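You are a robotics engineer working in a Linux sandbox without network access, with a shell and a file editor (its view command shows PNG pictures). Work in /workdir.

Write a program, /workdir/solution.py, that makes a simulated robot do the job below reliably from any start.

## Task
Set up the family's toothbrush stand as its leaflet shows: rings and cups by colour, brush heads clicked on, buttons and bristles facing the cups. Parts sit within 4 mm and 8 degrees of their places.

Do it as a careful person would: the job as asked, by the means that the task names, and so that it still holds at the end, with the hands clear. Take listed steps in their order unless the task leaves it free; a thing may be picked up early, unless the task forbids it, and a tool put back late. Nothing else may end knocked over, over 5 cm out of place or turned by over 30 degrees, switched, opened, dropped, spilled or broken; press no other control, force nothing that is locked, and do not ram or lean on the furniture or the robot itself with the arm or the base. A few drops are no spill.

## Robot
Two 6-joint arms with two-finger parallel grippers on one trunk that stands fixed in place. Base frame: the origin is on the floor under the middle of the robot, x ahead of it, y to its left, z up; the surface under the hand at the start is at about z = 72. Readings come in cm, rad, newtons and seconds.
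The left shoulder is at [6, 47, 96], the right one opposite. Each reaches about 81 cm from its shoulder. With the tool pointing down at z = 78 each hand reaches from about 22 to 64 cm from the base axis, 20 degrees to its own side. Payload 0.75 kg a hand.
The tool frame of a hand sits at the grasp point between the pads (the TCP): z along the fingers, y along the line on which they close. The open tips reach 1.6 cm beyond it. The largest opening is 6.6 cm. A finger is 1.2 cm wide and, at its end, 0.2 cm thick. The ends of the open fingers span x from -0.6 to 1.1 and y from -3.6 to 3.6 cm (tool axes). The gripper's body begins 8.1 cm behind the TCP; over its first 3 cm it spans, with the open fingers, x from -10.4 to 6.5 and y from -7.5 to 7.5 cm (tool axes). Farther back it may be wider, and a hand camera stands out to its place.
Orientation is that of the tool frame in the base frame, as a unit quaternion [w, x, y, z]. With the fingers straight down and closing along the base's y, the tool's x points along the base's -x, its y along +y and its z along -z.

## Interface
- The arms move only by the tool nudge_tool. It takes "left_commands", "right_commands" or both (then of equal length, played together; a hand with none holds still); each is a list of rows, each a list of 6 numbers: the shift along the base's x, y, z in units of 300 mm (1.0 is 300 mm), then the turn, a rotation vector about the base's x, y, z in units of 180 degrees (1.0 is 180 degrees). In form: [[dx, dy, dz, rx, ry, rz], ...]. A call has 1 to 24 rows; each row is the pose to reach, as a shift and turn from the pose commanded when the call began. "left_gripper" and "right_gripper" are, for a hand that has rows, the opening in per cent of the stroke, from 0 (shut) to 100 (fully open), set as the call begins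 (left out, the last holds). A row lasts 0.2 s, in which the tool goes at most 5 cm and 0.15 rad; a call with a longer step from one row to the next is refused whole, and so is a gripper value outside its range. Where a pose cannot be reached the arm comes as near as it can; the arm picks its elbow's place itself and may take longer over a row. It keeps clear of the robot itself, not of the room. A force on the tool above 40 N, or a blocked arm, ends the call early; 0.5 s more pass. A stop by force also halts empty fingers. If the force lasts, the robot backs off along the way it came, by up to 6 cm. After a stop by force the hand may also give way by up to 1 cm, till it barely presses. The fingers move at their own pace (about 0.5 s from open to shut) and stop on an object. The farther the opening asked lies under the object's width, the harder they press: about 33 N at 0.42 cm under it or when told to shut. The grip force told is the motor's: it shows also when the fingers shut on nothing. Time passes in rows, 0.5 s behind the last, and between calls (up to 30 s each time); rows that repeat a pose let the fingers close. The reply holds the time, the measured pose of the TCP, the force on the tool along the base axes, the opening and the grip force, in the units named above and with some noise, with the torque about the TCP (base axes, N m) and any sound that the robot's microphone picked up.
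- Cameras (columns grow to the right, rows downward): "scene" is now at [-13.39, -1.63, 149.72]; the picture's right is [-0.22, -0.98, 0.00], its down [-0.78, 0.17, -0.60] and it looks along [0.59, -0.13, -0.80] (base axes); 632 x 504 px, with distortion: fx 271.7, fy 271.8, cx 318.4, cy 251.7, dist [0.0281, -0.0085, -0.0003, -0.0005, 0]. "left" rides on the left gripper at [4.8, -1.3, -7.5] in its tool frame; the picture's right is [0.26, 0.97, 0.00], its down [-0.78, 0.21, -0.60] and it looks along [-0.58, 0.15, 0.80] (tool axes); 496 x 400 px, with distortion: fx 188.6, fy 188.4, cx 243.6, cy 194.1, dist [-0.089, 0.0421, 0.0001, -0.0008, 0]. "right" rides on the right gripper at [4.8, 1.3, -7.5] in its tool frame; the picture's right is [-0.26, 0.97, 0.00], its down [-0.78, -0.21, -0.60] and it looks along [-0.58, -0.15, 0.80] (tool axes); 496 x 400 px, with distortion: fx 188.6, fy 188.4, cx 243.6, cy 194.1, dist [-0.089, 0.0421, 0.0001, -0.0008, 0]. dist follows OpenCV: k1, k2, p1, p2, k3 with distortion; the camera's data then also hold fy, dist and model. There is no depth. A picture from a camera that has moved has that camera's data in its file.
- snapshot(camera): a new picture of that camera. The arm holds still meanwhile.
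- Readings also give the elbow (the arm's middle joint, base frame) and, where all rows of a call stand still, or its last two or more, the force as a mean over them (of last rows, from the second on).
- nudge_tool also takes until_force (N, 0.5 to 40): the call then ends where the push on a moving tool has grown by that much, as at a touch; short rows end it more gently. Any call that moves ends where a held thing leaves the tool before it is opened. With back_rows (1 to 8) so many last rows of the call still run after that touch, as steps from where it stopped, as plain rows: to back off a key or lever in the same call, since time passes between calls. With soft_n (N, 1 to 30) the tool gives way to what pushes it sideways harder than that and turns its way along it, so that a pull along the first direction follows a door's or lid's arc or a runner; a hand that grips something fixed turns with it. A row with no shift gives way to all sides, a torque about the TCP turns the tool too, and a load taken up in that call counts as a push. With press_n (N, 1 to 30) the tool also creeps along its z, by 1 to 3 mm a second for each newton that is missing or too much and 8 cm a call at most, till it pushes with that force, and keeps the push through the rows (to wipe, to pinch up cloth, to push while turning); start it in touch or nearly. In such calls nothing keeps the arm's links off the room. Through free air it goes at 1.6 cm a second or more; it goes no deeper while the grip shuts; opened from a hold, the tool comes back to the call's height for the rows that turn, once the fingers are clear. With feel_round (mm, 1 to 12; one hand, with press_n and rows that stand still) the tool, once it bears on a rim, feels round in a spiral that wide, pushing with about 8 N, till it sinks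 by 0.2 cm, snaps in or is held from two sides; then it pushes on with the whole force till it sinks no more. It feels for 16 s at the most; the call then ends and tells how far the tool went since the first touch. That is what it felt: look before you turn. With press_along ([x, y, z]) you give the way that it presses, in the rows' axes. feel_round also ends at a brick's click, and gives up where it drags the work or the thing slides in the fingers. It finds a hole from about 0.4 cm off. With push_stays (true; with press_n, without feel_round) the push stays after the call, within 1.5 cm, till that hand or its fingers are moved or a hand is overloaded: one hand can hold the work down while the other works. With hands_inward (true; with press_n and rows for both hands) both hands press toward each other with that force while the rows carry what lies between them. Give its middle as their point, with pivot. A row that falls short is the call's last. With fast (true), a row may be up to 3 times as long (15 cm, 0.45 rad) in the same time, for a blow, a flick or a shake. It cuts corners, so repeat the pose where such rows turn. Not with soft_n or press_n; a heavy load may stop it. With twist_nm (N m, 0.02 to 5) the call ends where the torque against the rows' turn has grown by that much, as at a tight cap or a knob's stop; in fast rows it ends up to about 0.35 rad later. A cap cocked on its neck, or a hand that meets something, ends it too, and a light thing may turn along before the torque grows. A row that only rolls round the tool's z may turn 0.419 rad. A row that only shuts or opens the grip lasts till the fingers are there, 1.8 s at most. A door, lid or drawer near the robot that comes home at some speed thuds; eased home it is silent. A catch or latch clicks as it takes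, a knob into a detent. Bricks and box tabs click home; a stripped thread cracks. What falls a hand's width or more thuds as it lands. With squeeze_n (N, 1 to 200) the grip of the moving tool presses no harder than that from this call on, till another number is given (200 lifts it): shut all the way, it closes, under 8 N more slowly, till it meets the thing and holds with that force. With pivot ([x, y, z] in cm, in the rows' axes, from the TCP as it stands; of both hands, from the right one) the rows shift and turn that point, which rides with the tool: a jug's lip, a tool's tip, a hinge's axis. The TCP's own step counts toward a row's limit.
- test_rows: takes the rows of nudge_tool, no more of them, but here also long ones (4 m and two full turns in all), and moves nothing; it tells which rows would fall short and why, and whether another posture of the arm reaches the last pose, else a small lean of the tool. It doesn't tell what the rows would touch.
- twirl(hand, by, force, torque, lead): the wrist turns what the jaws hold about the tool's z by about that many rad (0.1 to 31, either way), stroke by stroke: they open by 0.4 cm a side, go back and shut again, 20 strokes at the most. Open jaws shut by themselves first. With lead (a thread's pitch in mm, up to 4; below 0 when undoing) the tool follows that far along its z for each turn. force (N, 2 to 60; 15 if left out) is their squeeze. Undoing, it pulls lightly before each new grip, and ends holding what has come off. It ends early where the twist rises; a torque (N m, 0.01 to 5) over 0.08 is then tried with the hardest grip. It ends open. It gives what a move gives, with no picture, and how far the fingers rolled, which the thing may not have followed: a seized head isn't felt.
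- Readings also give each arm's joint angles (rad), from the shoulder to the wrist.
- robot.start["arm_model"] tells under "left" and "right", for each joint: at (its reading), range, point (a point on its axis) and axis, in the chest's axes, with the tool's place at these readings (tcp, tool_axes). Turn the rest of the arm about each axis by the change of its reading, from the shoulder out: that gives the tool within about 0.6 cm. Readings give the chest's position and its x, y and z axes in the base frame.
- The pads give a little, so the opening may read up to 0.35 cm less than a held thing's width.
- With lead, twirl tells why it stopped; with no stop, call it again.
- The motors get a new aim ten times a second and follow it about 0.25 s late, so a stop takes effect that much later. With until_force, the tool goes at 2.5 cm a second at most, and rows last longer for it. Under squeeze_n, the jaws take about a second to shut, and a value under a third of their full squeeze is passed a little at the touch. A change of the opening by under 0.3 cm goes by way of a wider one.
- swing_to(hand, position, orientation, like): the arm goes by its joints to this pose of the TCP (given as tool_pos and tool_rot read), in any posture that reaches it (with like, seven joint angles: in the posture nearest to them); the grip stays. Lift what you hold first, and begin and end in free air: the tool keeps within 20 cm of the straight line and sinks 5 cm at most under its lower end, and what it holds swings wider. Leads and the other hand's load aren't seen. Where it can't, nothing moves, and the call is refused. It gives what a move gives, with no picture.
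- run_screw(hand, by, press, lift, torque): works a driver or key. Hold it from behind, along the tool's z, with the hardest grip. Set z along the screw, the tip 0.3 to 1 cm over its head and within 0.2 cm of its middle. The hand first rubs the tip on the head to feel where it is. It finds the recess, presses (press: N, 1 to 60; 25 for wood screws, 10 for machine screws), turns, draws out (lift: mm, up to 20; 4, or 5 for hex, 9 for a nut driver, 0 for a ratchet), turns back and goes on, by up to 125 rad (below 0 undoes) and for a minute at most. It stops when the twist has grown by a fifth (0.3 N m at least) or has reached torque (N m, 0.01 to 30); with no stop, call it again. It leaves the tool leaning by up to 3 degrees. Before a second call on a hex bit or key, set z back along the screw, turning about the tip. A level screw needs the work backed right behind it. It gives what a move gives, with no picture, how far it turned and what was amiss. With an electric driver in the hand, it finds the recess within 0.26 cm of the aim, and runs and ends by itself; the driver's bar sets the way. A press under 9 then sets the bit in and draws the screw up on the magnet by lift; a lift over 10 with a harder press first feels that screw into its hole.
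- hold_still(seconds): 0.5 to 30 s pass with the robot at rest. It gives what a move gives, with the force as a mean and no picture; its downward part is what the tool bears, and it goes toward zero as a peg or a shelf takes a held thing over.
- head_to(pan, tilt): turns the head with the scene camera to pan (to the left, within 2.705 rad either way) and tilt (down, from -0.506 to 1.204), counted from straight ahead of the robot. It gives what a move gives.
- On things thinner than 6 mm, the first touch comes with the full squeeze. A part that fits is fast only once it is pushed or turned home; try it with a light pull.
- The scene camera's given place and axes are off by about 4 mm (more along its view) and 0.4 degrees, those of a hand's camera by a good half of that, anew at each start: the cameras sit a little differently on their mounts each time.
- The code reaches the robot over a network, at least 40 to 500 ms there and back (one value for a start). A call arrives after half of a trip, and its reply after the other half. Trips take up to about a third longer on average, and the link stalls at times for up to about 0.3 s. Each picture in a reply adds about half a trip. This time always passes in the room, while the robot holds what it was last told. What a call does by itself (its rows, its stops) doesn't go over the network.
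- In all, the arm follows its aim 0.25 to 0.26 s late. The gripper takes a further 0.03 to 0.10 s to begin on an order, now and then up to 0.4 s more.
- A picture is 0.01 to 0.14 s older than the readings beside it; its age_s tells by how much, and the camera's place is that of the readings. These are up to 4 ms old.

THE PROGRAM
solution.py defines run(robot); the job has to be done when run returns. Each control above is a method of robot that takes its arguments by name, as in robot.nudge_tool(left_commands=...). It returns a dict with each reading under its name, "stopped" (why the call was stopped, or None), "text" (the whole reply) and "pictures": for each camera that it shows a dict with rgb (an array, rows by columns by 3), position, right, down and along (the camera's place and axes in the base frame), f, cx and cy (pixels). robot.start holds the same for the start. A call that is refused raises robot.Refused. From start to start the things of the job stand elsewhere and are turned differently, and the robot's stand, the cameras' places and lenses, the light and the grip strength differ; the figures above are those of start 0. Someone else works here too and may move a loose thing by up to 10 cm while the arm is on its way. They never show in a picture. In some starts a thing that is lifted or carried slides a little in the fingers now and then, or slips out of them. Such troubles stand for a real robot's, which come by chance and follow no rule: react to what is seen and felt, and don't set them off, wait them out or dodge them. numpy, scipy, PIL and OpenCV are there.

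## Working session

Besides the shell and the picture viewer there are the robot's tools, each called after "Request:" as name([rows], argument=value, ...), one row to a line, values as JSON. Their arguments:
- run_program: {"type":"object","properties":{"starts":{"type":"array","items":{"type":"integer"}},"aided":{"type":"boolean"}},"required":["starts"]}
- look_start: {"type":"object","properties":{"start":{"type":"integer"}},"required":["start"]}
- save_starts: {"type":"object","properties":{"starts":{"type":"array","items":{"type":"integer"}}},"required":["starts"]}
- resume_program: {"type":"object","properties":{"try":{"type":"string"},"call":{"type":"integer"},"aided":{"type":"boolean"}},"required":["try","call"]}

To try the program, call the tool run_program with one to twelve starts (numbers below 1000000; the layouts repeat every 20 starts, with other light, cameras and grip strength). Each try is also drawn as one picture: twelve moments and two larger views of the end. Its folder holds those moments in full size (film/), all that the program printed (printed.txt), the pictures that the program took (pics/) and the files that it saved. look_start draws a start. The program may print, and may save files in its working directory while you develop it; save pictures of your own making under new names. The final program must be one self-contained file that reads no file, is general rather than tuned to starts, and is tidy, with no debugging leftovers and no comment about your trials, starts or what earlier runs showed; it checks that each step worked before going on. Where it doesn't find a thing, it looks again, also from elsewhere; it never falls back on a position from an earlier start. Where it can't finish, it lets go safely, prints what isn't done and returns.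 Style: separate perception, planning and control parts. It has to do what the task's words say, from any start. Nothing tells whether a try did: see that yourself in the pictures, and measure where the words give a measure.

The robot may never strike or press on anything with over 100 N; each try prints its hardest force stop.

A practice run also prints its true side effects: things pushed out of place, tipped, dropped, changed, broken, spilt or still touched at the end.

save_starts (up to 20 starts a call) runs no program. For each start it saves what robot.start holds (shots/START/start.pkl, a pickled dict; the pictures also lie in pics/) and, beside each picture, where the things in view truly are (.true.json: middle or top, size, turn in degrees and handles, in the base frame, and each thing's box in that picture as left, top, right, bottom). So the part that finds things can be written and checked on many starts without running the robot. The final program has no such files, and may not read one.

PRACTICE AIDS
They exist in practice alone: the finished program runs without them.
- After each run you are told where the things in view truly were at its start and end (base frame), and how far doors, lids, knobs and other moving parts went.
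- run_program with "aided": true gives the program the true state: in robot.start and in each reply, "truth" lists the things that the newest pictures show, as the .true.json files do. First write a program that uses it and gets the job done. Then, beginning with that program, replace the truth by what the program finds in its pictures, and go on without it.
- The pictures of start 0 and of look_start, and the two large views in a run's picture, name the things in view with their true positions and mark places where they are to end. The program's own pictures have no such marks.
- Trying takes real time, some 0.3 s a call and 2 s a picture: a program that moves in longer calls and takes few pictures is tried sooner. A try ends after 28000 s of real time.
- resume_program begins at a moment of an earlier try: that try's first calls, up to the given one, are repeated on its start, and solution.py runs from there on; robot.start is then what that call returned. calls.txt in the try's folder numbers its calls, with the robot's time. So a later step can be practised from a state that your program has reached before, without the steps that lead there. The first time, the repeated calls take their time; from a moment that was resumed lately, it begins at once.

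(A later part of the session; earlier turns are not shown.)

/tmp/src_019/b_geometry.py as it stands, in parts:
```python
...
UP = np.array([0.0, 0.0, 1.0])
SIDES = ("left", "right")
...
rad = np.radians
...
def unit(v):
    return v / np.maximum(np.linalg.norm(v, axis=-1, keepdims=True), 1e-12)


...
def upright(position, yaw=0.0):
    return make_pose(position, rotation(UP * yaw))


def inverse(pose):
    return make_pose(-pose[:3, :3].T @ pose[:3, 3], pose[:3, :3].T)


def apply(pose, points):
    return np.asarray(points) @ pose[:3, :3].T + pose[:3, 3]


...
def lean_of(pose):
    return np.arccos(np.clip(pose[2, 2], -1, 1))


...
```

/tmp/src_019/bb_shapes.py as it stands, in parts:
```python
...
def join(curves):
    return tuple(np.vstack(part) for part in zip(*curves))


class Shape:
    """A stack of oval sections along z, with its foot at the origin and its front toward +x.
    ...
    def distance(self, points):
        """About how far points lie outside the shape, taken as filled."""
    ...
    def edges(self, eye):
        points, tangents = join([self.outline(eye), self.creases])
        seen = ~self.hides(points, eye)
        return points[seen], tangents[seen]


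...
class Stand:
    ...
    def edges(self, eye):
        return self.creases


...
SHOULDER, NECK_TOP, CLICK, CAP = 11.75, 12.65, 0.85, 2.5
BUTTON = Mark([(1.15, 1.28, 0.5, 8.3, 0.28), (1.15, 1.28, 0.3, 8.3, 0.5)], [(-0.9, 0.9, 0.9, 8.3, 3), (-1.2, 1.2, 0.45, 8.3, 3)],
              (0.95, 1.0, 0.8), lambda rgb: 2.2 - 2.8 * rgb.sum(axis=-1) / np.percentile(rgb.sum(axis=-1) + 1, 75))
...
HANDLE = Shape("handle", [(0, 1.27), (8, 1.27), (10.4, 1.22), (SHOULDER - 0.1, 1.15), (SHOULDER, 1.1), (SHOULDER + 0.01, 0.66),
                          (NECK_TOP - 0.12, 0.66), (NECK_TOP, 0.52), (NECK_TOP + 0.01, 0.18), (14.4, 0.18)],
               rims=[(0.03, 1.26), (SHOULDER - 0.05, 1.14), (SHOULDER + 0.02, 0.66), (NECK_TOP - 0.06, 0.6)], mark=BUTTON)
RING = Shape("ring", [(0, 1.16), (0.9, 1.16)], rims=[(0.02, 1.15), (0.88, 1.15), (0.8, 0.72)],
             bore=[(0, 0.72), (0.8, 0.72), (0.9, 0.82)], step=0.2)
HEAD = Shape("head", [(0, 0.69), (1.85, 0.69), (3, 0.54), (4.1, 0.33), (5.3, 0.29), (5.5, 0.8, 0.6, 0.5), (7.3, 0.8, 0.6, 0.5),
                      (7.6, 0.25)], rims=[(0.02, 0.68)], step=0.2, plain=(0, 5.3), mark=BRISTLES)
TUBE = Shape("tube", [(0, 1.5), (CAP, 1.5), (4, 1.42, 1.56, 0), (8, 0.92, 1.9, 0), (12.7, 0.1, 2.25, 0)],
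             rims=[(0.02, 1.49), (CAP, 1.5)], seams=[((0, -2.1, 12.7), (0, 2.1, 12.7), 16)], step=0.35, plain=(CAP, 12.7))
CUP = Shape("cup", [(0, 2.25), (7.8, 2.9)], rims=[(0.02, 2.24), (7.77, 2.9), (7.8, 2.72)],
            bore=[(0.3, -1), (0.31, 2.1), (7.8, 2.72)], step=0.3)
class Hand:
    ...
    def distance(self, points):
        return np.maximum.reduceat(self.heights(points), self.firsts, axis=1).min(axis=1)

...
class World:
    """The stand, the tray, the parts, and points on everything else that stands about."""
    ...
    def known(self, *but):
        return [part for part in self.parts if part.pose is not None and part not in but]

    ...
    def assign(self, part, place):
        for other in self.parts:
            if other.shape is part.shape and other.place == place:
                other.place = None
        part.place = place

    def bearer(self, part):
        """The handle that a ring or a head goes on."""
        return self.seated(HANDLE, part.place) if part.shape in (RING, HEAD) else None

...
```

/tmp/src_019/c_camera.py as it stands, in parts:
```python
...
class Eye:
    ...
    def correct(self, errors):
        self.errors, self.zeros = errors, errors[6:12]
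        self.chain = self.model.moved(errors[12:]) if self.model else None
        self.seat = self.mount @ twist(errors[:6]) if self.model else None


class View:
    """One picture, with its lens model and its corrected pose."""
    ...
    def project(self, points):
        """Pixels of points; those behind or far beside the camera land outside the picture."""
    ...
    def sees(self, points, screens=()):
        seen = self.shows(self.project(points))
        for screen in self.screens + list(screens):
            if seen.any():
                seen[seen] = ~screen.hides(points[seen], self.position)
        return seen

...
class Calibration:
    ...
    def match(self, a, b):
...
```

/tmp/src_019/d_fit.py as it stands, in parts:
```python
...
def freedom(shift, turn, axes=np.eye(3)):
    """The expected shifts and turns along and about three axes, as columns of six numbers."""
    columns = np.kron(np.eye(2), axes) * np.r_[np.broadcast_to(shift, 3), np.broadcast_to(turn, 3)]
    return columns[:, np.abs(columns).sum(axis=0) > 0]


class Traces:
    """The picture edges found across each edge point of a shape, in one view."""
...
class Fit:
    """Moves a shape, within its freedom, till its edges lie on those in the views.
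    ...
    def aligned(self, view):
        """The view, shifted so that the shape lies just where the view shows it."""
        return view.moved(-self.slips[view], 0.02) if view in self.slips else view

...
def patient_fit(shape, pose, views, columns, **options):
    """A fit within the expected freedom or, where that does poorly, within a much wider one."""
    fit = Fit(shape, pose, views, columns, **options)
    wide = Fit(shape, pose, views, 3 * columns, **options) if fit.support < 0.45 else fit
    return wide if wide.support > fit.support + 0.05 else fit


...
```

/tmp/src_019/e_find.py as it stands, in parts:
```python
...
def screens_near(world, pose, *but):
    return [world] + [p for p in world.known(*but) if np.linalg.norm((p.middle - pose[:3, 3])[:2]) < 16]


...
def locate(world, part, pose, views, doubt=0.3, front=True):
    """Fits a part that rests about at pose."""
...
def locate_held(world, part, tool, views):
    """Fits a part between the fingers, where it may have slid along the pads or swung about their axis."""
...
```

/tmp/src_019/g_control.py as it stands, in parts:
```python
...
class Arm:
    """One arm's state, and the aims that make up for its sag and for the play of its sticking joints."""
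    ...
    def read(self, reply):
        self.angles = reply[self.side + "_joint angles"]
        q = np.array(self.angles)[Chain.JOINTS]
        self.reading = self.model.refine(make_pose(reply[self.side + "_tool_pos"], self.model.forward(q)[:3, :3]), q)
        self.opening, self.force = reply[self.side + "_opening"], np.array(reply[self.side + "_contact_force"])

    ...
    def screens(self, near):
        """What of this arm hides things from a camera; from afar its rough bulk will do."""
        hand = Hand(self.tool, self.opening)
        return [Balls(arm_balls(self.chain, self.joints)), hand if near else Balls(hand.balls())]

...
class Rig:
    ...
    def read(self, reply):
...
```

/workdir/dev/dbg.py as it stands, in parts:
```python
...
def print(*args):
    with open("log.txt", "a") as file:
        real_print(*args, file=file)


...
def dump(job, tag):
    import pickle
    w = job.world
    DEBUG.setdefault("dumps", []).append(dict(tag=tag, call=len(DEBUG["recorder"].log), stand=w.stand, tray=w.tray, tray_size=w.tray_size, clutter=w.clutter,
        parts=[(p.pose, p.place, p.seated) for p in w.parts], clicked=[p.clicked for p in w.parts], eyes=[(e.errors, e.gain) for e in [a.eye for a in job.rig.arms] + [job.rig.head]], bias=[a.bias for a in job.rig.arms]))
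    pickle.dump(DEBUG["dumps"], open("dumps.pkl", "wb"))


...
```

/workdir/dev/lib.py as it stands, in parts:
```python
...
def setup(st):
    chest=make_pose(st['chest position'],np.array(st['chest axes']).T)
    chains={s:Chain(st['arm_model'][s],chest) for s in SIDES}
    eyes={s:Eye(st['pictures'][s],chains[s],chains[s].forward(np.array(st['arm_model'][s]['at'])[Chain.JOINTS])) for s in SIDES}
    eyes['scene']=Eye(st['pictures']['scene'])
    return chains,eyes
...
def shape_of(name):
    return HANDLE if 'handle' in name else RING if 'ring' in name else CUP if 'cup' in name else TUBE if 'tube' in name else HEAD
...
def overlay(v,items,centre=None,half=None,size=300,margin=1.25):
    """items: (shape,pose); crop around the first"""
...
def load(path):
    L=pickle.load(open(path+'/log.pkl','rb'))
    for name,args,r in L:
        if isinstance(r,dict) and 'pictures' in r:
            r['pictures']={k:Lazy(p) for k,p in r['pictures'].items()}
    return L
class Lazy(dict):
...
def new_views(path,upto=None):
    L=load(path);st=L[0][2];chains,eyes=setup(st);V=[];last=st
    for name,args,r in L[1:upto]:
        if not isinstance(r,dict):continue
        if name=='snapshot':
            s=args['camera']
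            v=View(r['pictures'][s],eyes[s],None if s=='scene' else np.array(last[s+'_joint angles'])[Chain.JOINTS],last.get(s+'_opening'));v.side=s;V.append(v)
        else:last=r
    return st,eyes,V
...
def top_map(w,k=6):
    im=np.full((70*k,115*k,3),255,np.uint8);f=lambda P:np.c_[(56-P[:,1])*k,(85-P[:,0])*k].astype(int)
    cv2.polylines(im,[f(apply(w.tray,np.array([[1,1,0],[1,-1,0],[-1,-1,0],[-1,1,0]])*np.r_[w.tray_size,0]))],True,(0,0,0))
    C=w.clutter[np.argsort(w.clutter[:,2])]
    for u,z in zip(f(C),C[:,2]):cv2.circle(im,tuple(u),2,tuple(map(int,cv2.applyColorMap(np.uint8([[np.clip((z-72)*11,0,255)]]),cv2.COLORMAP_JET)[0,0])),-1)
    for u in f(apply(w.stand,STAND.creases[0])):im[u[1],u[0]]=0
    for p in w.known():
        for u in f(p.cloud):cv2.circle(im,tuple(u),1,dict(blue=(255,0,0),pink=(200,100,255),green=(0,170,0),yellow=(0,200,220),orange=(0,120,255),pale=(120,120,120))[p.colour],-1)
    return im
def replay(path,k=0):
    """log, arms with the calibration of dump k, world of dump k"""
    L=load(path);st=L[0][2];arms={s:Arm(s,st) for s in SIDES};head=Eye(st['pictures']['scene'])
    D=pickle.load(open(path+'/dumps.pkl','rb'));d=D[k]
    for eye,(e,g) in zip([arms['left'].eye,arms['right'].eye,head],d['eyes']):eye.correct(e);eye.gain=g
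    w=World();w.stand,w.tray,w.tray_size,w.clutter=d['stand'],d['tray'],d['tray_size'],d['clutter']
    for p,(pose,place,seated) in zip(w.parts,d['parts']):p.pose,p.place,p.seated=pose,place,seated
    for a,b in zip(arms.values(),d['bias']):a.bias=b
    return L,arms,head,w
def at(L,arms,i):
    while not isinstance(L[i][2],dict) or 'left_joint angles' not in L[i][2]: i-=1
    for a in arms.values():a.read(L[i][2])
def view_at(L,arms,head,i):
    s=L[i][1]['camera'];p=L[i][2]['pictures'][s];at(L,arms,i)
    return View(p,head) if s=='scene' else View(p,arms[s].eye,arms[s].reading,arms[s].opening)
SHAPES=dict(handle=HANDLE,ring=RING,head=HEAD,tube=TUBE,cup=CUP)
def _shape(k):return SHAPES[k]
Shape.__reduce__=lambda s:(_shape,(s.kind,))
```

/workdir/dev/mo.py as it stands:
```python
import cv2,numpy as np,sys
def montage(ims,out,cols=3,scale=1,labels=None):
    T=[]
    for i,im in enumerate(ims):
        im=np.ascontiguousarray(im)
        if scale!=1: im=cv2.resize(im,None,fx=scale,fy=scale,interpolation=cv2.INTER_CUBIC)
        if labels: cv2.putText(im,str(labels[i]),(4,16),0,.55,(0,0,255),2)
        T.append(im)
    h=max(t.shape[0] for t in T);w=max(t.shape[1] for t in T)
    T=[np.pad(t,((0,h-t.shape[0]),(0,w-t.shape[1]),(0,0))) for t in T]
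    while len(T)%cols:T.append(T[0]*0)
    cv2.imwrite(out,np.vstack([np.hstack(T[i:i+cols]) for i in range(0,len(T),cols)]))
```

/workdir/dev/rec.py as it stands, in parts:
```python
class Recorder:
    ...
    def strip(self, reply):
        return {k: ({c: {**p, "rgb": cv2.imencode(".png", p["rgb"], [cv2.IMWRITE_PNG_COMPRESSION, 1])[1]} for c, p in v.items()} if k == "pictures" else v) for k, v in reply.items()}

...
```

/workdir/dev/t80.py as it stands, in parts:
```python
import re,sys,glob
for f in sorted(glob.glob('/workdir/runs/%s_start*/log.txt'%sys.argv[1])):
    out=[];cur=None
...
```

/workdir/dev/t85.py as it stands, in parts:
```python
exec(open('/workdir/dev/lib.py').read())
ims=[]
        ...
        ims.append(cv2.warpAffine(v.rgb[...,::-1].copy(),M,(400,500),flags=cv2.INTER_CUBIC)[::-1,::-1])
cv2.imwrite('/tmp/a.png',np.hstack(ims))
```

```bash
cd /workdir; export OMP_NUM_THREADS=1 OPENBLAS_NUM_THREADS=1; cat > dev/t87.py <<'E'
# dataset of transfers: anchor in hand, the hold checks, truth
exec(open('/workdir/dev/lib.py').read())
import re
def truth_at(L,i):
    T=L[i][2].get('truth') or []
    return T['things'] if isinstance(T,dict) else T
out=[]
for path in sorted(glob.glob('/workdir/runs/%s_start*'%sys.argv[1])):
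    L,arms,head,w=replay(path,0);D=pickle.load(open(path+'/dumps.pkl','rb'));lines=open(path+'/log.txt').read().split('\n')
    for n,l in enumerate(lines):
        m=re.match(r'(?:(\w+) )?(handle|ring|head|tube|cup) (\d) (left|right) final ([\d.]+) (h-?\d+ t\d+F?) (h-?\d+ t\d+F?) [\d.]+ (\d+)',l)
        if not m:continue
        blk=[]
        for x in lines[n+1:]:
            if not x.startswith('  '):break
            blk.append(x)
        seen=[x for x in blk if x.startswith('   seen')];gr=[x for x in blk if x.startswith('   gripped')];hv=[int(x.split()[-1]) for x in blk if x.startswith('   hover')]
        if not hv:continue
        c0=int(m[8]);d=[d for d in D if d['call']<=c0][-1];a=arms[m[4]];shape=SHAPES[m[2]];place=int(m[3])
        w=World();w.stand,w.tray,w.tray_size,w.clutter=d['stand'],d['tray'],d['tray_size'],d['clutter']
        for p,(pose,pl,seated),ck in zip(w.parts,d['parts'],d['clicked']):p.pose,p.place,p.seated,p.clicked=pose,pl,seated,ck
        g=int(gr[0].split()[-1])-1;at(L,arms,g-1);tool=a.tool
        part=min((p for p in w.known() if p.shape is shape and not p.seated),key=lambda p:p.distance(apply(tool,(0.3,0,0.6))[None])[0])
        w.assign(part,place)
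        st=[x for x in lines[n-1:n] if x.startswith('   study')]
        if st:
            y=float(st[0].split('->')[1].split()[0]);dxy=np.array(st[0].split('[')[1].split(']')[0].split(),float);part.pose=upright(part.pose[:3,3]+dxy,rad(y))
        s=int(seen[0].split()[-1])-2;v=view_at(L,arms,head,s);assert L[s][1]['camera']==a.side
        part.pose=locate(w,part,part.pose,[v],0.25,front=False).pose
        in_hand=inverse(tool)@part.pose;in_hand[1,3]=-in_hand[1,2]*(4.5 if shape in(HANDLE,TUBE,CUP) else 1.6 if shape is HEAD else .9)
        def shot(i):
            v=view_at(L,arms,head,i);o=arms['left' if L[i][1]['camera']=='right' else 'right']
            return (L[i][1]['camera'],dict.copy(L[i][2]['pictures'][L[i][1]['camera']]),{k:(x.reading.copy(),x.opening) for k,x in arms.items()})
        steps=[];i=g
        while i<hv[-1]:
            if L[i][0]=='snapshot':
                ks=[i]+[i+1]*(L[i+1][0]=='snapshot');i=ks[-1]
                if L[ks[0]][1]['camera']==a.side:
                    steps.append(dict(call=i,hover=(i+1) in hv,shots=[shot(k) for k in ks],truth=[t for k in ks for t in truth_at(L,k)]))
            i+=1
        out.append(dict(run=path[-2:].strip('t'),name=m[2]+m[3]+' '+m[4][0]+' '+m[7],side=a.side,world=w,part=w.parts.index(part),in_hand=in_hand,steps=steps,path=path,grip=g))
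    pickle.dump((dict(L[0][2],pictures={k:dict.copy(p) for k,p in L[0][2]['pictures'].items()}),D[0]['eyes']),open('/tmp/st_%s.pkl'%out[-1]['run'],'wb'))
pickle.dump(out,open('/tmp/held.pkl','wb'));print(len(out),sum(s['hover'] for o in out for s in o['steps']))
E
sed -i 's/^Shape.__reduce__/Shape.__reduce__/' dev/lib.py; time python3 dev/t87.py 019; ls -la /tmp/held.pkl; cat src/c_camera.py | sed -n 1,135p
```

```text
121 316
-rw-r--r-- 1 agent agent 246781680 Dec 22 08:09 /tmp/held.pkl


# ======================================================================================
# Perception: cameras and their calibration
# ======================================================================================

TINTS = ("unseen",) + COLOURS + ("orange", "wood", "pale", "mat", "other")


def sample(image, pixels, method=cv2.INTER_LINEAR):
    grid = np.asarray(pixels, np.float32)
    flat = grid.reshape(-1, 2)
    padded = np.zeros((len(flat) // 512 + 1, 512, 2), np.float32)
    padded.reshape(-1, 2)[:len(flat)] = flat
    values = cv2.remap(image, padded, None, method, borderMode=cv2.BORDER_REPLICATE)
    return values.reshape(padded.size // 2, -1)[:len(flat)].reshape(grid.shape[:-1] + image.shape[2:])


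def given_pose(picture):
    axes = np.array([picture["right"], picture["down"], picture["along"]], float).T
    return make_pose(picture["position"], Rotation.from_matrix(axes).as_matrix())


class Eye:
    """A camera and the errors of its given pose: its seat and, on an arm, the joints' zeros and the base's place."""

    def __init__(self, picture, model=None, tool=None):
        self.model, self.gain = model, np.ones(3)
        self.mount = inverse(tool) @ given_pose(picture) if model else None
        self.spread = np.repeat([0.15, 0.004, 0.04, 0.04, 0.4] if model else [0.4, 0.007], 3)
        self.correct(np.zeros(len(self.spread)))

    def correct(self, errors):
        self.errors, self.zeros = errors, errors[6:12]
        self.chain = self.model.moved(errors[12:]) if self.model else None
        self.seat = self.mount @ twist(errors[:6]) if self.model else None


class View:
    """One picture, with its lens model and its corrected pose."""

    def __init__(self, picture, eye, joints=None, opening=None):
        self.rgb = np.ascontiguousarray(picture["rgb"], np.uint8)
        self.eye, self.opening, self.given = eye, opening, given_pose(picture)
        self.focal = picture["f"]
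        self.matrix = np.array([[picture["f"], 0, picture["cx"]],
                                [0, picture.get("fy", picture["f"]), picture["cy"]], [0, 0, 1.0]])
        self.distortion = np.array(picture.get("dist", np.zeros(5)), float)
        self.joints = eye.model.refine(self.given @ inverse(eye.mount), joints) if eye.model else None
        self.features, self.screens = None, []
        self.doubt = 0.03 if eye.chain else 0.15
        self.update()

    def update(self):
        eye = self.eye
        if eye.chain:
            self.tool = eye.chain.forward(self.joints + eye.zeros)
            self.pose = self.tool @ eye.seat
        else:
            self.pose = self.given @ twist(eye.errors)
        self.position = self.pose[:3, 3]

    def moved(self, shift, doubt):
        view = copy.copy(self)
        view.pose, view.position, view.doubt = shifted(self.pose, shift), self.position + shift, doubt
        return view

    def sensitivity(self):
        """How the camera shifts and turns with each of its eye's errors."""
        seat = np.kron(np.eye(2), self.pose[:3, :3])
        if not self.eye.chain:
            return seat
        return np.hstack([seat, self.eye.chain.jacobian(self.joints + self.eye.zeros, self.position), np.eye(6, 3)])

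    def project(self, points):
        """Pixels of points; those behind or far beside the camera land outside the picture."""
        local = (np.asarray(points) - self.position) @ self.pose[:3, :3]
        depth = np.maximum(local[..., 2], 1e-3)
        x, y = np.clip(local[..., 0] / depth, -3, 3), np.clip(local[..., 1] / depth, -3, 3)
        k1, k2, p1, p2, k3 = self.distortion
        r2 = x * x + y * y
        near = np.minimum(r2, 3.5)
        gain = 1 + near * (k1 + near * (k2 + near * k3))
        u = x * gain + 2 * p1 * x * y + p2 * (r2 + 2 * x * x)
        v = y * gain + p1 * (r2 + 2 * y * y) + 2 * p2 * x * y
        return np.stack([self.matrix[0, 0] * u + self.matrix[0, 2], self.matrix[1, 1] * v + self.matrix[1, 2]], -1)

    def local_rays(self, pixels):
        pixels = np.asarray(pixels, float).reshape(-1, 1, 2)
        flat = cv2.undistortPointsIter(pixels, self.matrix, self.distortion, None, None, (3, 25, 1e-8))
        return unit(np.c_[flat.reshape(-1, 2), np.ones(len(pixels))])

    def rays(self, pixels):
        return self.local_rays(pixels) @ self.pose[:3, :3].T

    def on_level(self, pixels, z):
        rays = self.rays(pixels)
        return self.position + rays * ((z - self.position[2]) / np.minimum(rays[:, 2:], -1e-3))

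    def shows(self, pixels):
        """Which pixels lie in the picture and clear of the camera's own fingers."""
        height, width = self.rgb.shape[:2]
        u, v = np.rint(pixels[..., 0]).astype(int), np.rint(pixels[..., 1]).astype(int)
        inside = (u >= 2) & (v >= 2) & (u < width - 2) & (v < height - 2)
        return inside & ~self.blocked[np.clip(v, 0, height - 1), np.clip(u, 0, width - 1)]

    def sees(self, points, screens=()):
        seen = self.shows(self.project(points))
        for screen in self.screens + list(screens):
            if seen.any():
                seen[seen] = ~screen.hides(points[seen], self.position)
        return seen

    @cached_property
    def balanced(self):
        return self.rgb * self.eye.gain.astype(np.float32)

    @cached_property
    def tints(self):
        """For each pixel, its index in TINTS."""
        smooth = cv2.GaussianBlur(self.balanced, (0, 0), 0.6)
        hue, saturation, value = cv2.split(cv2.cvtColor(smooth / 255, cv2.COLOR_RGB2HSV))
        warm = smooth[..., 0] > 0.95 * smooth[..., 2]
        rules = {"unseen": self.blocked | (value < 0.13),
                 "blue": (hue > 195) & (hue < 240) & (saturation > 0.26),
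                 "pink": ((hue > 305) | (hue < 10)) & (saturation > 0.2),
                 "green": (hue > 90) & (hue < 170) & (saturation > 0.22),
                 "yellow": (hue < 68) & ((hue > 39) & (saturation > 0.4) | (hue > 34) & (saturation > 0.72)),
                 "orange": (hue < 32) & (saturation > 0.62),
                 "wood": (hue > 18) & (hue < 50) & (saturation > np.where(value > 0.72, 0.17, 0.27)),
                 "pale": (saturation < 0.27) & (value > 0.36) & (warm | (value > 0.66)),
                 "mat": (saturation < 0.18) & (value > 0.28) & ~warm,
                 "other": np.ones_like(warm)}
        tints = np.select([rules[name] for name in TINTS], range(len(TINTS))).astype(np.uint8)
        tints[[0, -1]] = tints[:, [0, -1]] = 0
real	0m42.345s
user	0m38.464s
sys	0m2.674s
```

```bash
cd /workdir; export OMP_NUM_THREADS=1 OPENBLAS_NUM_THREADS=1; cat > dev/held.py <<'E'
exec(open('/workdir/dev/lib.py').read())
import builtins
H=pickle.load(open('/tmp/held.pkl','rb'));_arms={}
def arms_of(run):
    if run not in _arms:
        st,eyes=pickle.load(open('/tmp/st_%s.pkl'%run,'rb'));st['pictures']={k:Lazy(p) for k,p in st['pictures'].items()}
        arms={s:Arm(s,st) for s in SIDES}
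        for a,(e,g) in zip(arms.values(),eyes):a.eye.correct(e);a.eye.gain=g
        _arms[run]=arms
    return _arms[run]
def views_of(o,s):
    arms=arms_of(o['run']);V=[]
    for cam,p,state in s['shots']:
        for k,(q,op) in state.items():arms[k].reading,arms[k].opening=q,op
        v=View(Lazy(p),arms[cam].eye,*state[cam]);v.screens=arms['left' if cam=='right' else 'right'].screens(True);V.append(v)
    arms[o['side']].reading=V[0].joints
    for v in V[1:]:v.doubt=.25
    return arms[o['side']],V
def true_of(s,kind,near):
    T=[t for t in s['truth'] if shape_of(t['name']).kind==kind and np.linalg.norm(np.array(t['centre'])-near)<2]
    return T[0] if T else None
def quiet(f,*a,**k):
    global print
    print=lambda *a:None
    try:return f(*a,**k)
    finally:print=builtins.print
E
cat > dev/t88.py <<'E'
exec(open('/workdir/dev/held.py').read())
def old(w,part,arm,V,st):
    part.pose=arm.tool@st['last'];return locate_held(w,part,arm.tool,V)
def anchored(h1,h2,both=False):
    def f(w,part,arm,V,st):
        tool=arm.tool;y=tool[:3,1];up=unit(UP-y*y[2]);axes=np.c_[np.cross(y,up),y,up]
        columns=freedom((h2 if len(V)>1 else h1,0.08,0.35),(0.012,0.12 if len(V)>1 else 0.04,0.012),axes)
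        if part.shape is TUBE and len(V)>1: columns=np.c_[columns,np.r_[0,0,0,0.1*part.pose[:3,2]]]
        o=dict(pivot=apply(tool,(0.3,0,0.6)),screens=screens_near(w,part.pose,part))
        fit=patient_fit(part.shape,tool@st['anchor'],V,columns,**o)
        if both:
            f2=Fit(part.shape,tool@st['last'],V,columns,**o)
            if f2.support>fit.support+.04:fit=f2
        return fit
    return f
VAR=dict(old=old,anch=anchored(.08,.15),anch2=anchored(.08,.15,True))
kinds=sys.argv[1].split(',');R={}
for o in H:
    w=o['world'];part=w.parts[o['part']]
    if part.shape.kind not in kinds:continue
    S={k:dict(anchor=o['in_hand'],last=o['in_hand']) for k in VAR};nh=0
    for s in o['steps']:
        arm,V=views_of(o,s);part.pose=arm.tool@S['anch']['last']
        if s['hover']:
            nh+=1
            if nh>5:break
            goal,V=quiet(locate_goal,w,part,V)
        for k,f in VAR.items():
            fit=f(w,part,arm,V,S[k])
            if fit.support>.33:S[k]['last']=inverse(arm.tool)@fit.pose
            if s['hover']:
                pose=arm.tool@S[k]['last'];mid=apply(pose,part.shape.middle+(np.array([.3,0,0]) if part.shape is HEAD else 0))
                t=true_of(s,part.shape.kind,mid);b=w.bearer(part);tb=b and true_of(s,'handle',b.middle)
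                if t and (tb or not b):
                    ref=(np.array(tb['centre'])-(goal[:3,3]+UP*(7.2-(SHOULDER if part.shape is RING else NECK_TOP+CLICK)))) if b else goal[:3,3]*0
                    R.setdefault((o['run'],o['name']),{}).setdefault(k,[]).append(np.r_[(mid-np.array(t['centre'])+ref)*10,fit.support,np.degrees(lean_of(pose))-t['tilt']])
pickle.dump(R,open('/tmp/R_%s.pkl'%kinds[0],'wb'))
for kind in kinds:
    for k in VAR:
        E=np.array([e for (r,n),d in R.items() if n.startswith(kind) for e in d[k]])
        print(kind,k,len(E),'mean',E.mean(0).round(2),'sd',E.std(0).round(2),'n>2.5mm',(np.abs(E[:,:3]-np.median(E[:,:3],0)).max(1)>2.5).sum())
for key,d in R.items():
    if max(np.abs(np.array(e)[:,:3]).max() for e in d.values())>3.5:print(key,*['%s: %s'%(k,' '.join('(%.0f %.0f %.0f|%.2f)'%tuple(x[:4]) for x in e[-3:])) for k,e in d.items()],sep='\n    ')
E
(python3 dev/t88.py ring > /tmp/o1.txt 2>&1 &  python3 dev/t88.py head > /tmp/o2.txt 2>&1; wait); cat /tmp/o1.txt /tmp/o2.txt
```

```text
ring old 74 mean [ 1.48 -0.13 -2.37  0.6  -0.37] sd [1.62 0.96 1.02 0.06 1.61] n>2.5mm 8
ring anch 74 mean [ 1.21 -0.23 -2.26  0.6   0.34] sd [1.28 0.98 1.12 0.06 2.13] n>2.5mm 6
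ring anch2 74 mean [ 1.2  -0.16 -2.28  0.6   0.32] sd [1.16 0.92 1.03 0.05 2.05] n>2.5mm 3
('11', 'ring2 l h-39 t25')
    old: (0 -1 -3|0.61) (1 -1 -3|0.64) (2 -1 -3|0.57)
    anch: (1 -1 -3|0.61) (1 -1 -3|0.64) (2 -1 -4|0.56)
    anch2: (1 -1 -3|0.61) (1 -1 -3|0.64) (2 -1 -4|0.56)
('11', 'ring3 l h-39 t35')
    old: (2 -1 -5|0.62) (1 -1 -3|0.64) (2 -1 -4|0.61)
    anch: (2 -1 -5|0.58) (1 -1 -4|0.61) (3 -2 -5|0.58)
    anch2: (2 -1 -5|0.58) (1 -1 -4|0.61) (3 -2 -5|0.58)
('19', 'ring3 l h-40 t50')
    old: (2 -2 -4|0.55) (6 -3 -4|0.48) (5 -3 -4|0.50)
    anch: (5 -4 -5|0.46) (3 -2 -4|0.54) (2 -2 -4|0.52)
    anch2: (2 -2 -4|0.58) (3 -2 -4|0.54) (2 -2 -4|0.52)
('4', 'ring2 r h10 t50')
    old: (6 1 -4|0.39) (7 1 -4|0.42) (3 2 -2|0.50)
    anch: (-1 1 -1|0.53) (2 1 -2|0.48) (3 2 -2|0.50)
    anch2: (-1 1 -1|0.53) (2 1 -2|0.48) (3 2 -2|0.50)
('8', 'ring2 l h-40 t50')
    old: (5 -2 -3|0.50) (4 -2 -3|0.57)
    anch: (4 -1 -3|0.53) (3 -2 -3|0.57)
    anch2: (4 -1 -3|0.53) (3 -2 -3|0.57)
head old 57 mean [ 0.97  0.25 -2.86  0.64  0.43] sd [2.1  1.54 1.45 0.06 2.02] n>2.5mm 14
head anch 57 mean [ 0.95  0.2  -2.6   0.63  1.01] sd [2.2  1.68 1.19 0.06 2.4 ] n>2.5mm 21
head anch2 57 mean [ 0.96  0.18 -2.59  0.64  0.67] sd [2.15 1.51 1.18 0.06 2.27] n>2.5mm 17
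('11', 'head1 l h1 t35')
    old: (5 1 -3|0.57) (1 0 -2|0.66) (2 1 -2|0.58)
    anch: (5 1 -4|0.58) (1 0 -2|0.67) (1 1 -2|0.57)
    anch2: (5 1 -4|0.58) (1 0 -2|0.67) (1 1 -2|0.57)
('11', 'head0 l h-99 t25')
    old: (-1 -3 -8|0.59) (-0 -1 -3|0.64) (-1 -1 -3|0.61)
    anch: (-2 -3 -2|0.59) (-1 -1 -3|0.64) (-3 -3 -3|0.57)
    anch2: (-2 -3 -2|0.59) (-1 -1 -3|0.64) (-0 -2 -3|0.64)
('14', 'head1 l h-20 t35')
    old: (2 -0 -4|0.69) (2 -0 -2|0.70)
    anch: (2 -0 -4|0.68) (2 -1 -2|0.70)
    anch2: (2 -0 -4|0.68) (2 -1 -2|0.70)
('19', 'head1 l h-20 t35')
    old: (6 -1 -6|0.58) (7 -1 -5|0.60)
    anch: (6 -1 -6|0.57) (1 0 -3|0.65)
    anch2: (6 -1 -6|0.57) (1 0 -3|0.65)
('19', 'head0 l h-70 t25')
    old: (1 -0 -5|0.57)
    anch: (-0 2 -5|0.54)
    anch2: (1 -0 -5|0.58)
('2', 'head2 r h70 t42')
    old: (1 3 -3|0.69) (2 3 -3|0.63) (1 2 -2|0.69)
    anch: (1 3 -3|0.55) (1 4 -3|0.50) (-0 3 -2|0.55)
    anch2: (1 3 -3|0.69) (2 3 -3|0.63) (1 2 -2|0.69)
('2', 'head3 r h-20 t42')
    old: (0 -1 -4|0.51)
    anch: (5 -3 -6|0.51)
    anch2: (5 -3 -6|0.51)
('4', 'head1 l h-30 t35')
    old: (2 -2 -3|0.60) (2 -2 -3|0.57) (2 -2 -3|0.60)
    anch: (2 -2 -3|0.60) (2 -2 -4|0.56) (2 -2 -3|0.59)
    anch2: (2 -2 -3|0.60) (2 -2 -4|0.56) (2 -2 -3|0.59)
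('4', 'head2 r h60 t42')
    old: (3 5 -4|0.56) (0 2 -4|0.61)
    anch: (0 2 -2|0.70) (0 2 -4|0.61)
    anch2: (0 2 -2|0.70) (0 2 -4|0.61)
('4', 'head3 r h60 t25')
    old: (0 3 -4|0.57) (0 3 -3|0.61)
    anch: (0 3 -4|0.58) (0 3 -3|0.60)
    anch2: (0 3 -4|0.58) (0 3 -3|0.60)
('5', 'head2 r h-10 t42')
    old: (4 -1 -3|0.67) (3 -1 -4|0.69)
    anch: (3 -1 -3|0.66) (3 -1 -3|0.69)
    anch2: (3 -1 -3|0.66) (3 -1 -3|0.69)
('8', 'head0 l h10 t42')
    old: (-1 0 -3|0.63) (7 2 -6|0.62) (7 3 -7|0.58)
    anch: (-1 0 -3|0.63) (6 2 -3|0.61) (6 3 -4|0.60)
    anch2: (-1 0 -3|0.63) (6 2 -3|0.61) (6 3 -4|0.60)
```

```bash
cd /workdir; export OMP_NUM_THREADS=1 OPENBLAS_NUM_THREADS=1; cat > dev/t89.py <<'E'
exec(open('/workdir/dev/held.py').read())
kind=sys.argv[1];R=[];ims=[]
for o in H:
    w=o['world'];part=w.parts[o['part']]
    if part.shape.kind!=kind:continue
    s=[s for s in o['steps'] if s['hover']][0]
    if len(s['shots'])<2:continue
    arm,V=views_of(o,s);part.pose=arm.tool@o['in_hand'];b=w.bearer(part)
    M=lambda pose:apply(pose,part.shape.middle+(np.array([.3,0,0]) if part.shape is HEAD else 0))
    t=true_of(s,kind,M(part.pose));tb=true_of(s,'handle',b.middle)
    if not(t and tb):continue
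    c,cb=np.array(t['centre']),np.array(tb['centre'])
    scr=screens_near(w,w.goal(part),b)
    hf=Fit(HANDLE,b.pose,V,freedom(0.25,(0.008,0.008,0)),screens=scr)
    A=[hf.aligned(v) for v in V]
    f=locate_held(w,part,arm.tool,A)
    s0=o['steps'][0];a0,V0=views_of(o,s0);t0=true_of(s0,kind,M(a0.tool@o['in_hand']))
    R.append([(M(a0.tool@o['in_hand'])-np.array(t0['centre'])) if t0 else np.zeros(3)*np.nan,b.middle-cb,apply(hf.pose,HANDLE.middle)-cb,hf.slips.get(V[1],np.zeros(3)),M(part.pose)-c,M(f.pose)-c])
    if len(ims)<10 and len(R)%4==1:
        for v in A:
            P=v.project(np.array([apply(f.pose,UP*.5),apply(hf.pose,UP*11.5)]));ims.append(overlay(v,[(part.shape,f.pose),(HANDLE,hf.pose)],P.mean(0),np.linalg.norm(P[0]-P[1])*.9+8,300)[::-1,::-1])
R=np.array(R)*10
for n,m,sd in zip(['part at lift','handle prior','handle fit','watcher slip','part anchor','part fit'],np.nanmean(R,0),np.nanstd(R,0)):print(kind,n,m.round(1),sd.round(1))
cv2.imwrite('/tmp/%s.png'%kind,np.vstack([np.hstack(ims[0::2]),np.hstack(ims[1::2])]))
E
python3 dev/t89.py ring & python3 dev/t89.py head; wait
```

```text
head part at lift [-0.1  0.5  0.1] [3.6 3.  1.8]
head handle prior [2.2 0.9 0.9] [3.1 3.9 2.2]
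head handle fit [-0.3  1.5  2.7] [3.1 4.3 2.3]
head watcher slip [ 0.3 -1.3 -0.4] [1.1 1.8 0.7]
head part anchor [-0.2  1.   0.5] [3.4 3.9 2.7]
head part fit [ 0.5  1.8 -0. ] [4.  4.3 2.4]
ring part at lift [ 0.4  0.6 -0.2] [3.6 2.9 1.5]
ring handle prior [2.  0.6 0.7] [3.  4.  2.2]
ring handle fit [-0.9  1.4  2.7] [2.9 4.2 2.3]
ring watcher slip [ 0.7  0.  -0.2] [0.8 2.2 0.6]
ring part anchor [ 0.4  0.7 -0.1] [3.4 4.2 2.7]
ring part fit [0.2 1.6 0.5] [3.3 4.2 2.3]
```

View /tmp/ring.png

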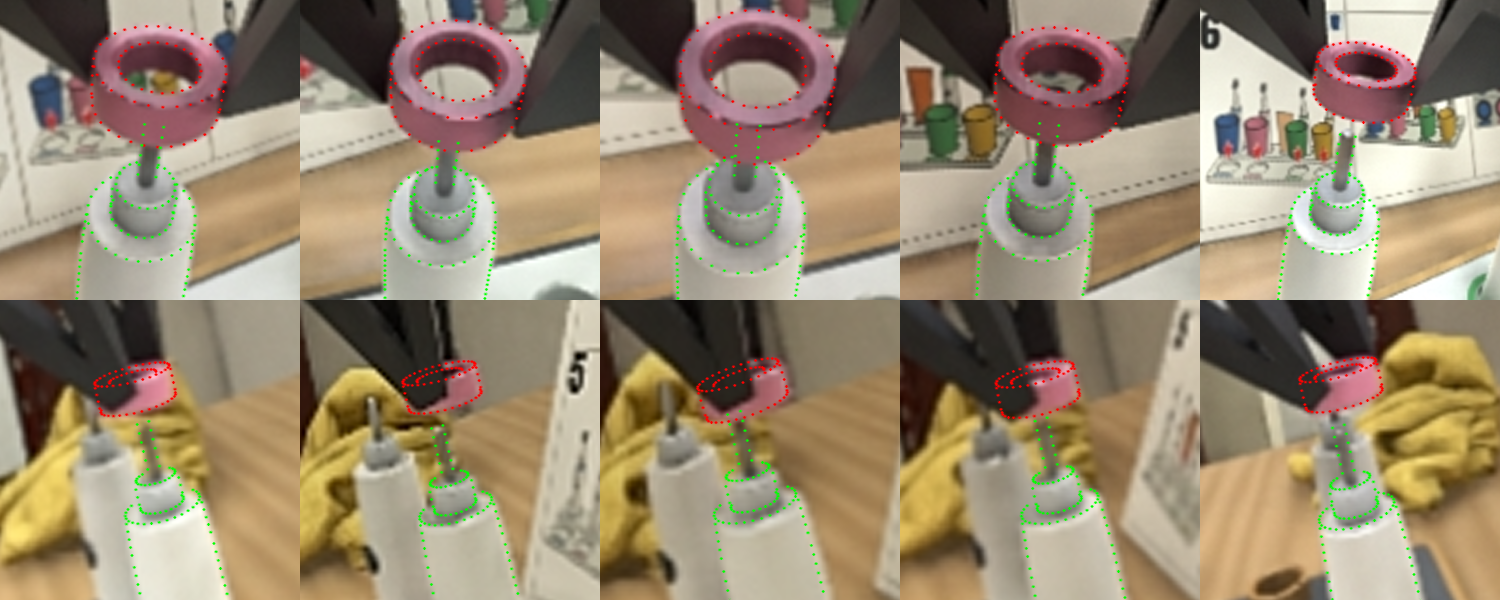

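```bash
cd /workdir; export OMP_NUM_THREADS=1 OPENBLAS_NUM_THREADS=1; cat > dev/t90.py <<'E'
exec(open('/workdir/dev/held.py').read())
# mean orthographic pictures of the handle's top, placed by truth relative to the held ring
acc={};S=[]
for o in H:
    w=o['world'];part=w.parts[o['part']]
    if part.shape is not RING:continue
    for s in [s for s in o['steps'] if s['hover']][:2]:
        if len(s['shots'])<2:continue
        arm,V=views_of(o,s);part.pose=arm.tool@o['in_hand'];b=w.bearer(part)
        t=true_of(s,'ring',part.middle);tb=true_of(s,'handle',b.middle)
        if not(t and tb):continue
        f=Fit(RING,part.pose,V,freedom((.1,.08,.1),(.012,.1,.012),arm.tool[:3,:3]),screens=[w])
        if f.support<.58:continue
        A=[f.aligned(v) for v in V];hp=upright(np.array(tb['centre'])-np.array(t['centre'])+apply(f.pose,RING.middle)-UP*7.2)
        S.append((o['run'],A,hp,screens_near(w,hp,b)))
ims=[]
for run,A,hp,_ in S[::9][:5]:
    for v in A:
        P=v.project(apply(hp,np.array([UP*14,UP*10.6])));ims.append(overlay(v,[(HANDLE,hp)],P.mean(0),np.linalg.norm(P[0]-P[1])*.6+3,300)[::-1,::-1])
cv2.imwrite('/tmp/a.png',np.vstack([np.hstack(ims[0::2]),np.hstack(ims[1::2])]));print(len(S))
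# where the picture edges lie for each group of model points
for k in (0,1):
    G={}
    for run,A,hp,scr in S:
        v=A[k];eye=apply(inverse(hp),v.position);P,T=HANDLE.edges(eye)
        seen=v.sees(apply(hp,P),scr);P=P[seen];tr=Traces(v,HANDLE,hp,hp[:3,3],np.eye(6)*.12,2.5,scr)
        if tr.count<6:continue
        r=np.hypot(P[:,0],P[:,1]);rim=np.abs(T[seen][:,2])<.01;near=(P[:,:2]@unit(eye[:2]))/r
        radial=(tr.rows[:,:2]*P[:,:2]).sum(1)/r/.12;vert=tr.rows[:,2]/.12
        for i in range(len(P)):
            if rim[i] and abs(near[i])<.7 or P[i,2]<5:continue
            key=('rim%.2f %s'%(P[i,2],'near' if near[i]>0 else 'far')) if rim[i] else 'side %.0f'%(P[i,2]//1) if P[i,2]<11.7 else 'neck' if P[i,2]<12.6 else 'pin'
            d=tr.places[i]/(vert[i] if rim[i] else radial[i]);G.setdefault(key,[]).append(np.histogram(d,np.arange(-.425,.43,.05),weights=tr.strength[i])[0])
    print('view',k,'bins -0.4..0.4 by .05')
    for key in sorted(G):print('%-14s'%key,' '.join('%2.0f'%(x*100) for x in np.mean(G[key],0)))
E
python3 dev/t90.py
```

```text
35
view 0 bins -0.4..0.4 by .05
neck            2  2  1  3  6  3  4 15 28 27 14  3  1  3  5  7 16
pin            27 26 17  2  2  2  4 22 24 28 10  3  5  5  7  6  8
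rim11.70 far    0  0  0  2  2  1  0  1  3  1  7 13 10  9  8  7  2
rim11.70 near   0  0  0  1  2  3  3 13 16 16 17 12  8 10  6  5  6
rim11.77 near   9  8  8  8  4  4  6  8 22 25 17 13 11 13 16  9  8
rim12.59 far    1  1  1  0  0  1  2  1  2  5 10  8 10 11  4  3  2
rim12.59 near   5  3  2  2  2  2  3  5 13 19 21 12 18 14  9  6  6
side 10         1  2  1  1  6  7 11 17 26 17 17 12  3  1  0  1  0
side 11         3  3  4  3  3  9  9 12 23 22 12  8  2  1  0  2  1
side 5          3  1  5  9  9 13 16 13 13 11  9  2  3  3  1  1  0
side 6          2  0  1  8  8  8 17 19 15  8  7  4  2  1  1  0  0
side 7          1  1  1  4  8  8 15 16 21 14 12  5  0  0  1  1  1
side 8          2  2  1  2  6  9  7 20 22 13 15  6  1  0  0  0  0
side 9          2  2  2  1  4  8  7 17 22 15 19 12  4  1  0  0  0
view 1 bins -0.4..0.4 by .05
neck            1  0  0  0  1  2  8  7  9 10  6  4  4  4  3  3  3
pin            10 10  8  9  5  5 10  7 13  8  7  6  4  2  4  3  5
rim11.70 far    4  0  0  3 10  0  4  0  4  9  8  3  4  0  2  0  1
rim11.70 near   0  0  0  1  5  8 14 13 12  8  7 12 19 18 15 10  2
rim11.77 near  13 17 10 14  5  7 13 26 21 13  5  2 10 16 14 13  6
rim12.59 far    6  0  4  5 11  9  4  5  5  5 13 10  6  3  0  0  5
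rim12.59 near   3  2  1  2  5 12  8 13 11  4  4 11 17 19  7  2  3
side 10         5  4  5  3  5  7  5 11  8 13 14  7 12  6  3  2  2
side 11         1  1  4  2  3  6  5 11  8 14 14  9 12  3  2  2  1
side 5          7  7  6  4  6  8 12 13  9  9  8  5  5  8  4  3  4
side 6         13  4  5  8  5  6 11 10  8 10  9  7  6  5  3  2  1
side 7          9  5  7  4  4  3 12 13  8  8  9  3  6  5  1  3  2
side 8          6  8  8  9  6  8 10 12 11 14  8 10  9  8  6  6  6
side 9          3  5  3  6  5  5  7  9 13  9 15 11  8  7  4  3  3
```

View /tmp/a.png

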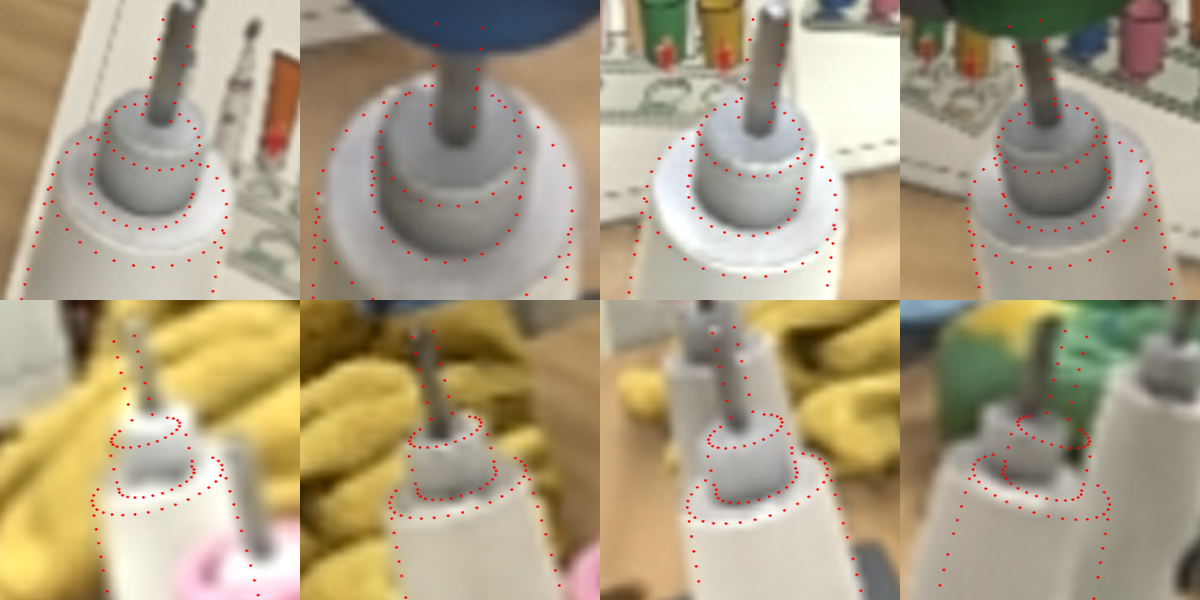

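```bash
cd /workdir; export OMP_NUM_THREADS=1 OPENBLAS_NUM_THREADS=1; cat > dev/t91.py <<'E'
exec(open('/workdir/dev/held.py').read())
def handle(S=11.8,N=12.7,r1=1.245,r2=1.19,rn=.69,rt=.63):
    return Shape("handle",[(0,1.27),(8,1.27),(10.4,r1),(S-.1,r2),(S,r2-.04),(S+.01,rn),(N-.1,rn),(N,.55),(N+.01,.18),(14.4,.18)],rims=[(.03,1.26),(S-.03,r2),(S+.02,rn),(N-.03,rt)],mark=BUTTON)
def ringed(S=11.8,r1=1.245,r2=1.19):
    return Shape("handle",[(0,1.27),(8,1.27),(10.4,r1),(S,r2),(S+.01,1.16),(S+.9,1.16),(S+.91,.18),(14.4,.18)],rims=[(.03,1.26),(S+.02,1.17),(S+.88,1.15),(S+.9,.76)])
def held(w,part,arm,V,st,h1=.08,h2=.15):
    tool=arm.tool;y=tool[:3,1];up=unit(UP-y*y[2]);axes=np.c_[np.cross(y,up),y,up]
    columns=freedom((h2 if len(V)>1 else h1,0.08,0.35),(0.012,0.12 if len(V)>1 else 0.04,0.012),axes)
    o=dict(pivot=apply(tool,(0.3,0,0.6)),screens=screens_near(w,part.pose,part))
    fit=patient_fit(part.shape,tool@st['anchor'],V,columns,**o)
    f2=Fit(part.shape,tool@st['last'],V,columns,**o)
    return f2 if f2.support>fit.support+.04 else fit
kind=sys.argv[1];VAR=eval(sys.argv[2]);R={}
for o in H:
    w=o['world'];part=w.parts[o['part']];b=w.bearer(part)
    if part.shape.kind!=kind:continue
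    S={k:dict(anchor=o['in_hand'],last=o['in_hand']) for k in VAR}
    for s in [s for s in o['steps'] if s['hover']][:3]:
        arm,V=views_of(o,s);part.pose=arm.tool@o['in_hand']
        M=lambda pose:apply(pose,part.shape.middle+(np.array([.2,0,0]) if part.shape is HEAD else 0))
        t=true_of(s,kind,M(part.pose));tb=true_of(s,'handle',b.middle)
        if not(t and tb):continue
        for k,(shape,noring,opt) in VAR.items():
            hf=Fit(shape,b.pose,V,freedom(0.25,(0.008,0.008,0)),screens=screens_near(w,w.goal(part),b,*[w.seated(RING,part.place)]*noring))
            A=[hf.aligned(v) for v in V];fit=held(w,part,arm,A,S[k],**opt);S[k]['last']=inverse(arm.tool)@fit.pose
            y=arm.tool[:3,1];ax=np.array([np.cross(y,UP),y,UP]);ref=np.array(tb['centre'])-np.array(t['centre'])-apply(hf.pose,HANDLE.middle)
            R.setdefault(k,[]).append(np.r_[ax@(M(fit.pose)+ref)*10,ax@(M(part.pose)+ref)*10,hf.support*10,fit.support*10])
for k,E in R.items():
    E=np.array(E);print(kind,k,len(E),'mean',E.mean(0).round(1),'sd',E.std(0).round(1),'along>2.5:',(np.abs(E[:,0])>2.5).sum(),'worst',np.sort(np.abs(E[:,0]))[-4:].round(1))
E
python3 dev/t91.py ring "dict(old=(HANDLE,0,{}),new=(handle(),0,{}),big=(handle(11.85,12.75,1.26,1.21,.7,.65),0,{}))" & python3 dev/t91.py head "dict(old=(HANDLE,0,{}),new=(handle(),0,{}),ringed=(ringed(),1,{}),r2=(ringed(11.75),1,dict(h2=.08)))"; wait
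```

```text
ring old 66 mean [ 1.1  0.4 -2.2  1.1 -0.1 -2.8  4.7  6. ] sd [1.2 0.7 0.9 2.3 0.8 1.3 0.4 0.5] along>2.5: 7 worst [2.9 2.9 3.1 3.5]
ring new 66 mean [ 0.1  0.3 -0.1 -0.4 -0.2 -0.3  5.1  6.1] sd [1.  0.7 0.7 2.4 0.8 1.4 0.3 0.5] along>2.5: 1 worst [1.9 2.  2.  3.3]
ring big 66 mean [-0.3  0.3  0.9 -1.  -0.2  0.8  5.1  6. ] sd [0.9 0.7 0.8 2.5 0.8 1.5 0.4 0.6] along>2.5: 1 worst [2.2 2.3 2.5 2.8]
head old 55 mean [ 2.2  0.6 -2.6  2.  -0.1 -2.2  5.2  6.4] sd [2.  0.8 1.2 1.7 0.9 1.4 0.5 0.6] along>2.5: 21 worst [6.7 7.  7.  8.3]
head new 55 mean [ 0.6  0.5 -0.5  0.1 -0.2  0.4  5.4  6.4] sd [2.  0.8 1.4 1.9 1.  1.4 0.5 0.6] along>2.5: 11 worst [3.9 5.1 5.4 5.6]
head ringed 55 mean [ 1.8  0.6 -1.3  1.7 -0.1 -1.   4.8  6.4] sd [1.7 0.7 1.3 2.  0.9 1.6 0.4 0.6] along>2.5: 13 worst [4.4 5.2 5.3 8.6]
head r2 55 mean [ 1.5  0.6 -1.9  1.7 -0.1 -1.4  4.8  6.2] sd [2.  0.7 1.5 1.9 0.9 1.6 0.4 0.6] along>2.5: 16 worst [4.4 5.1 6.8 7.3]
```

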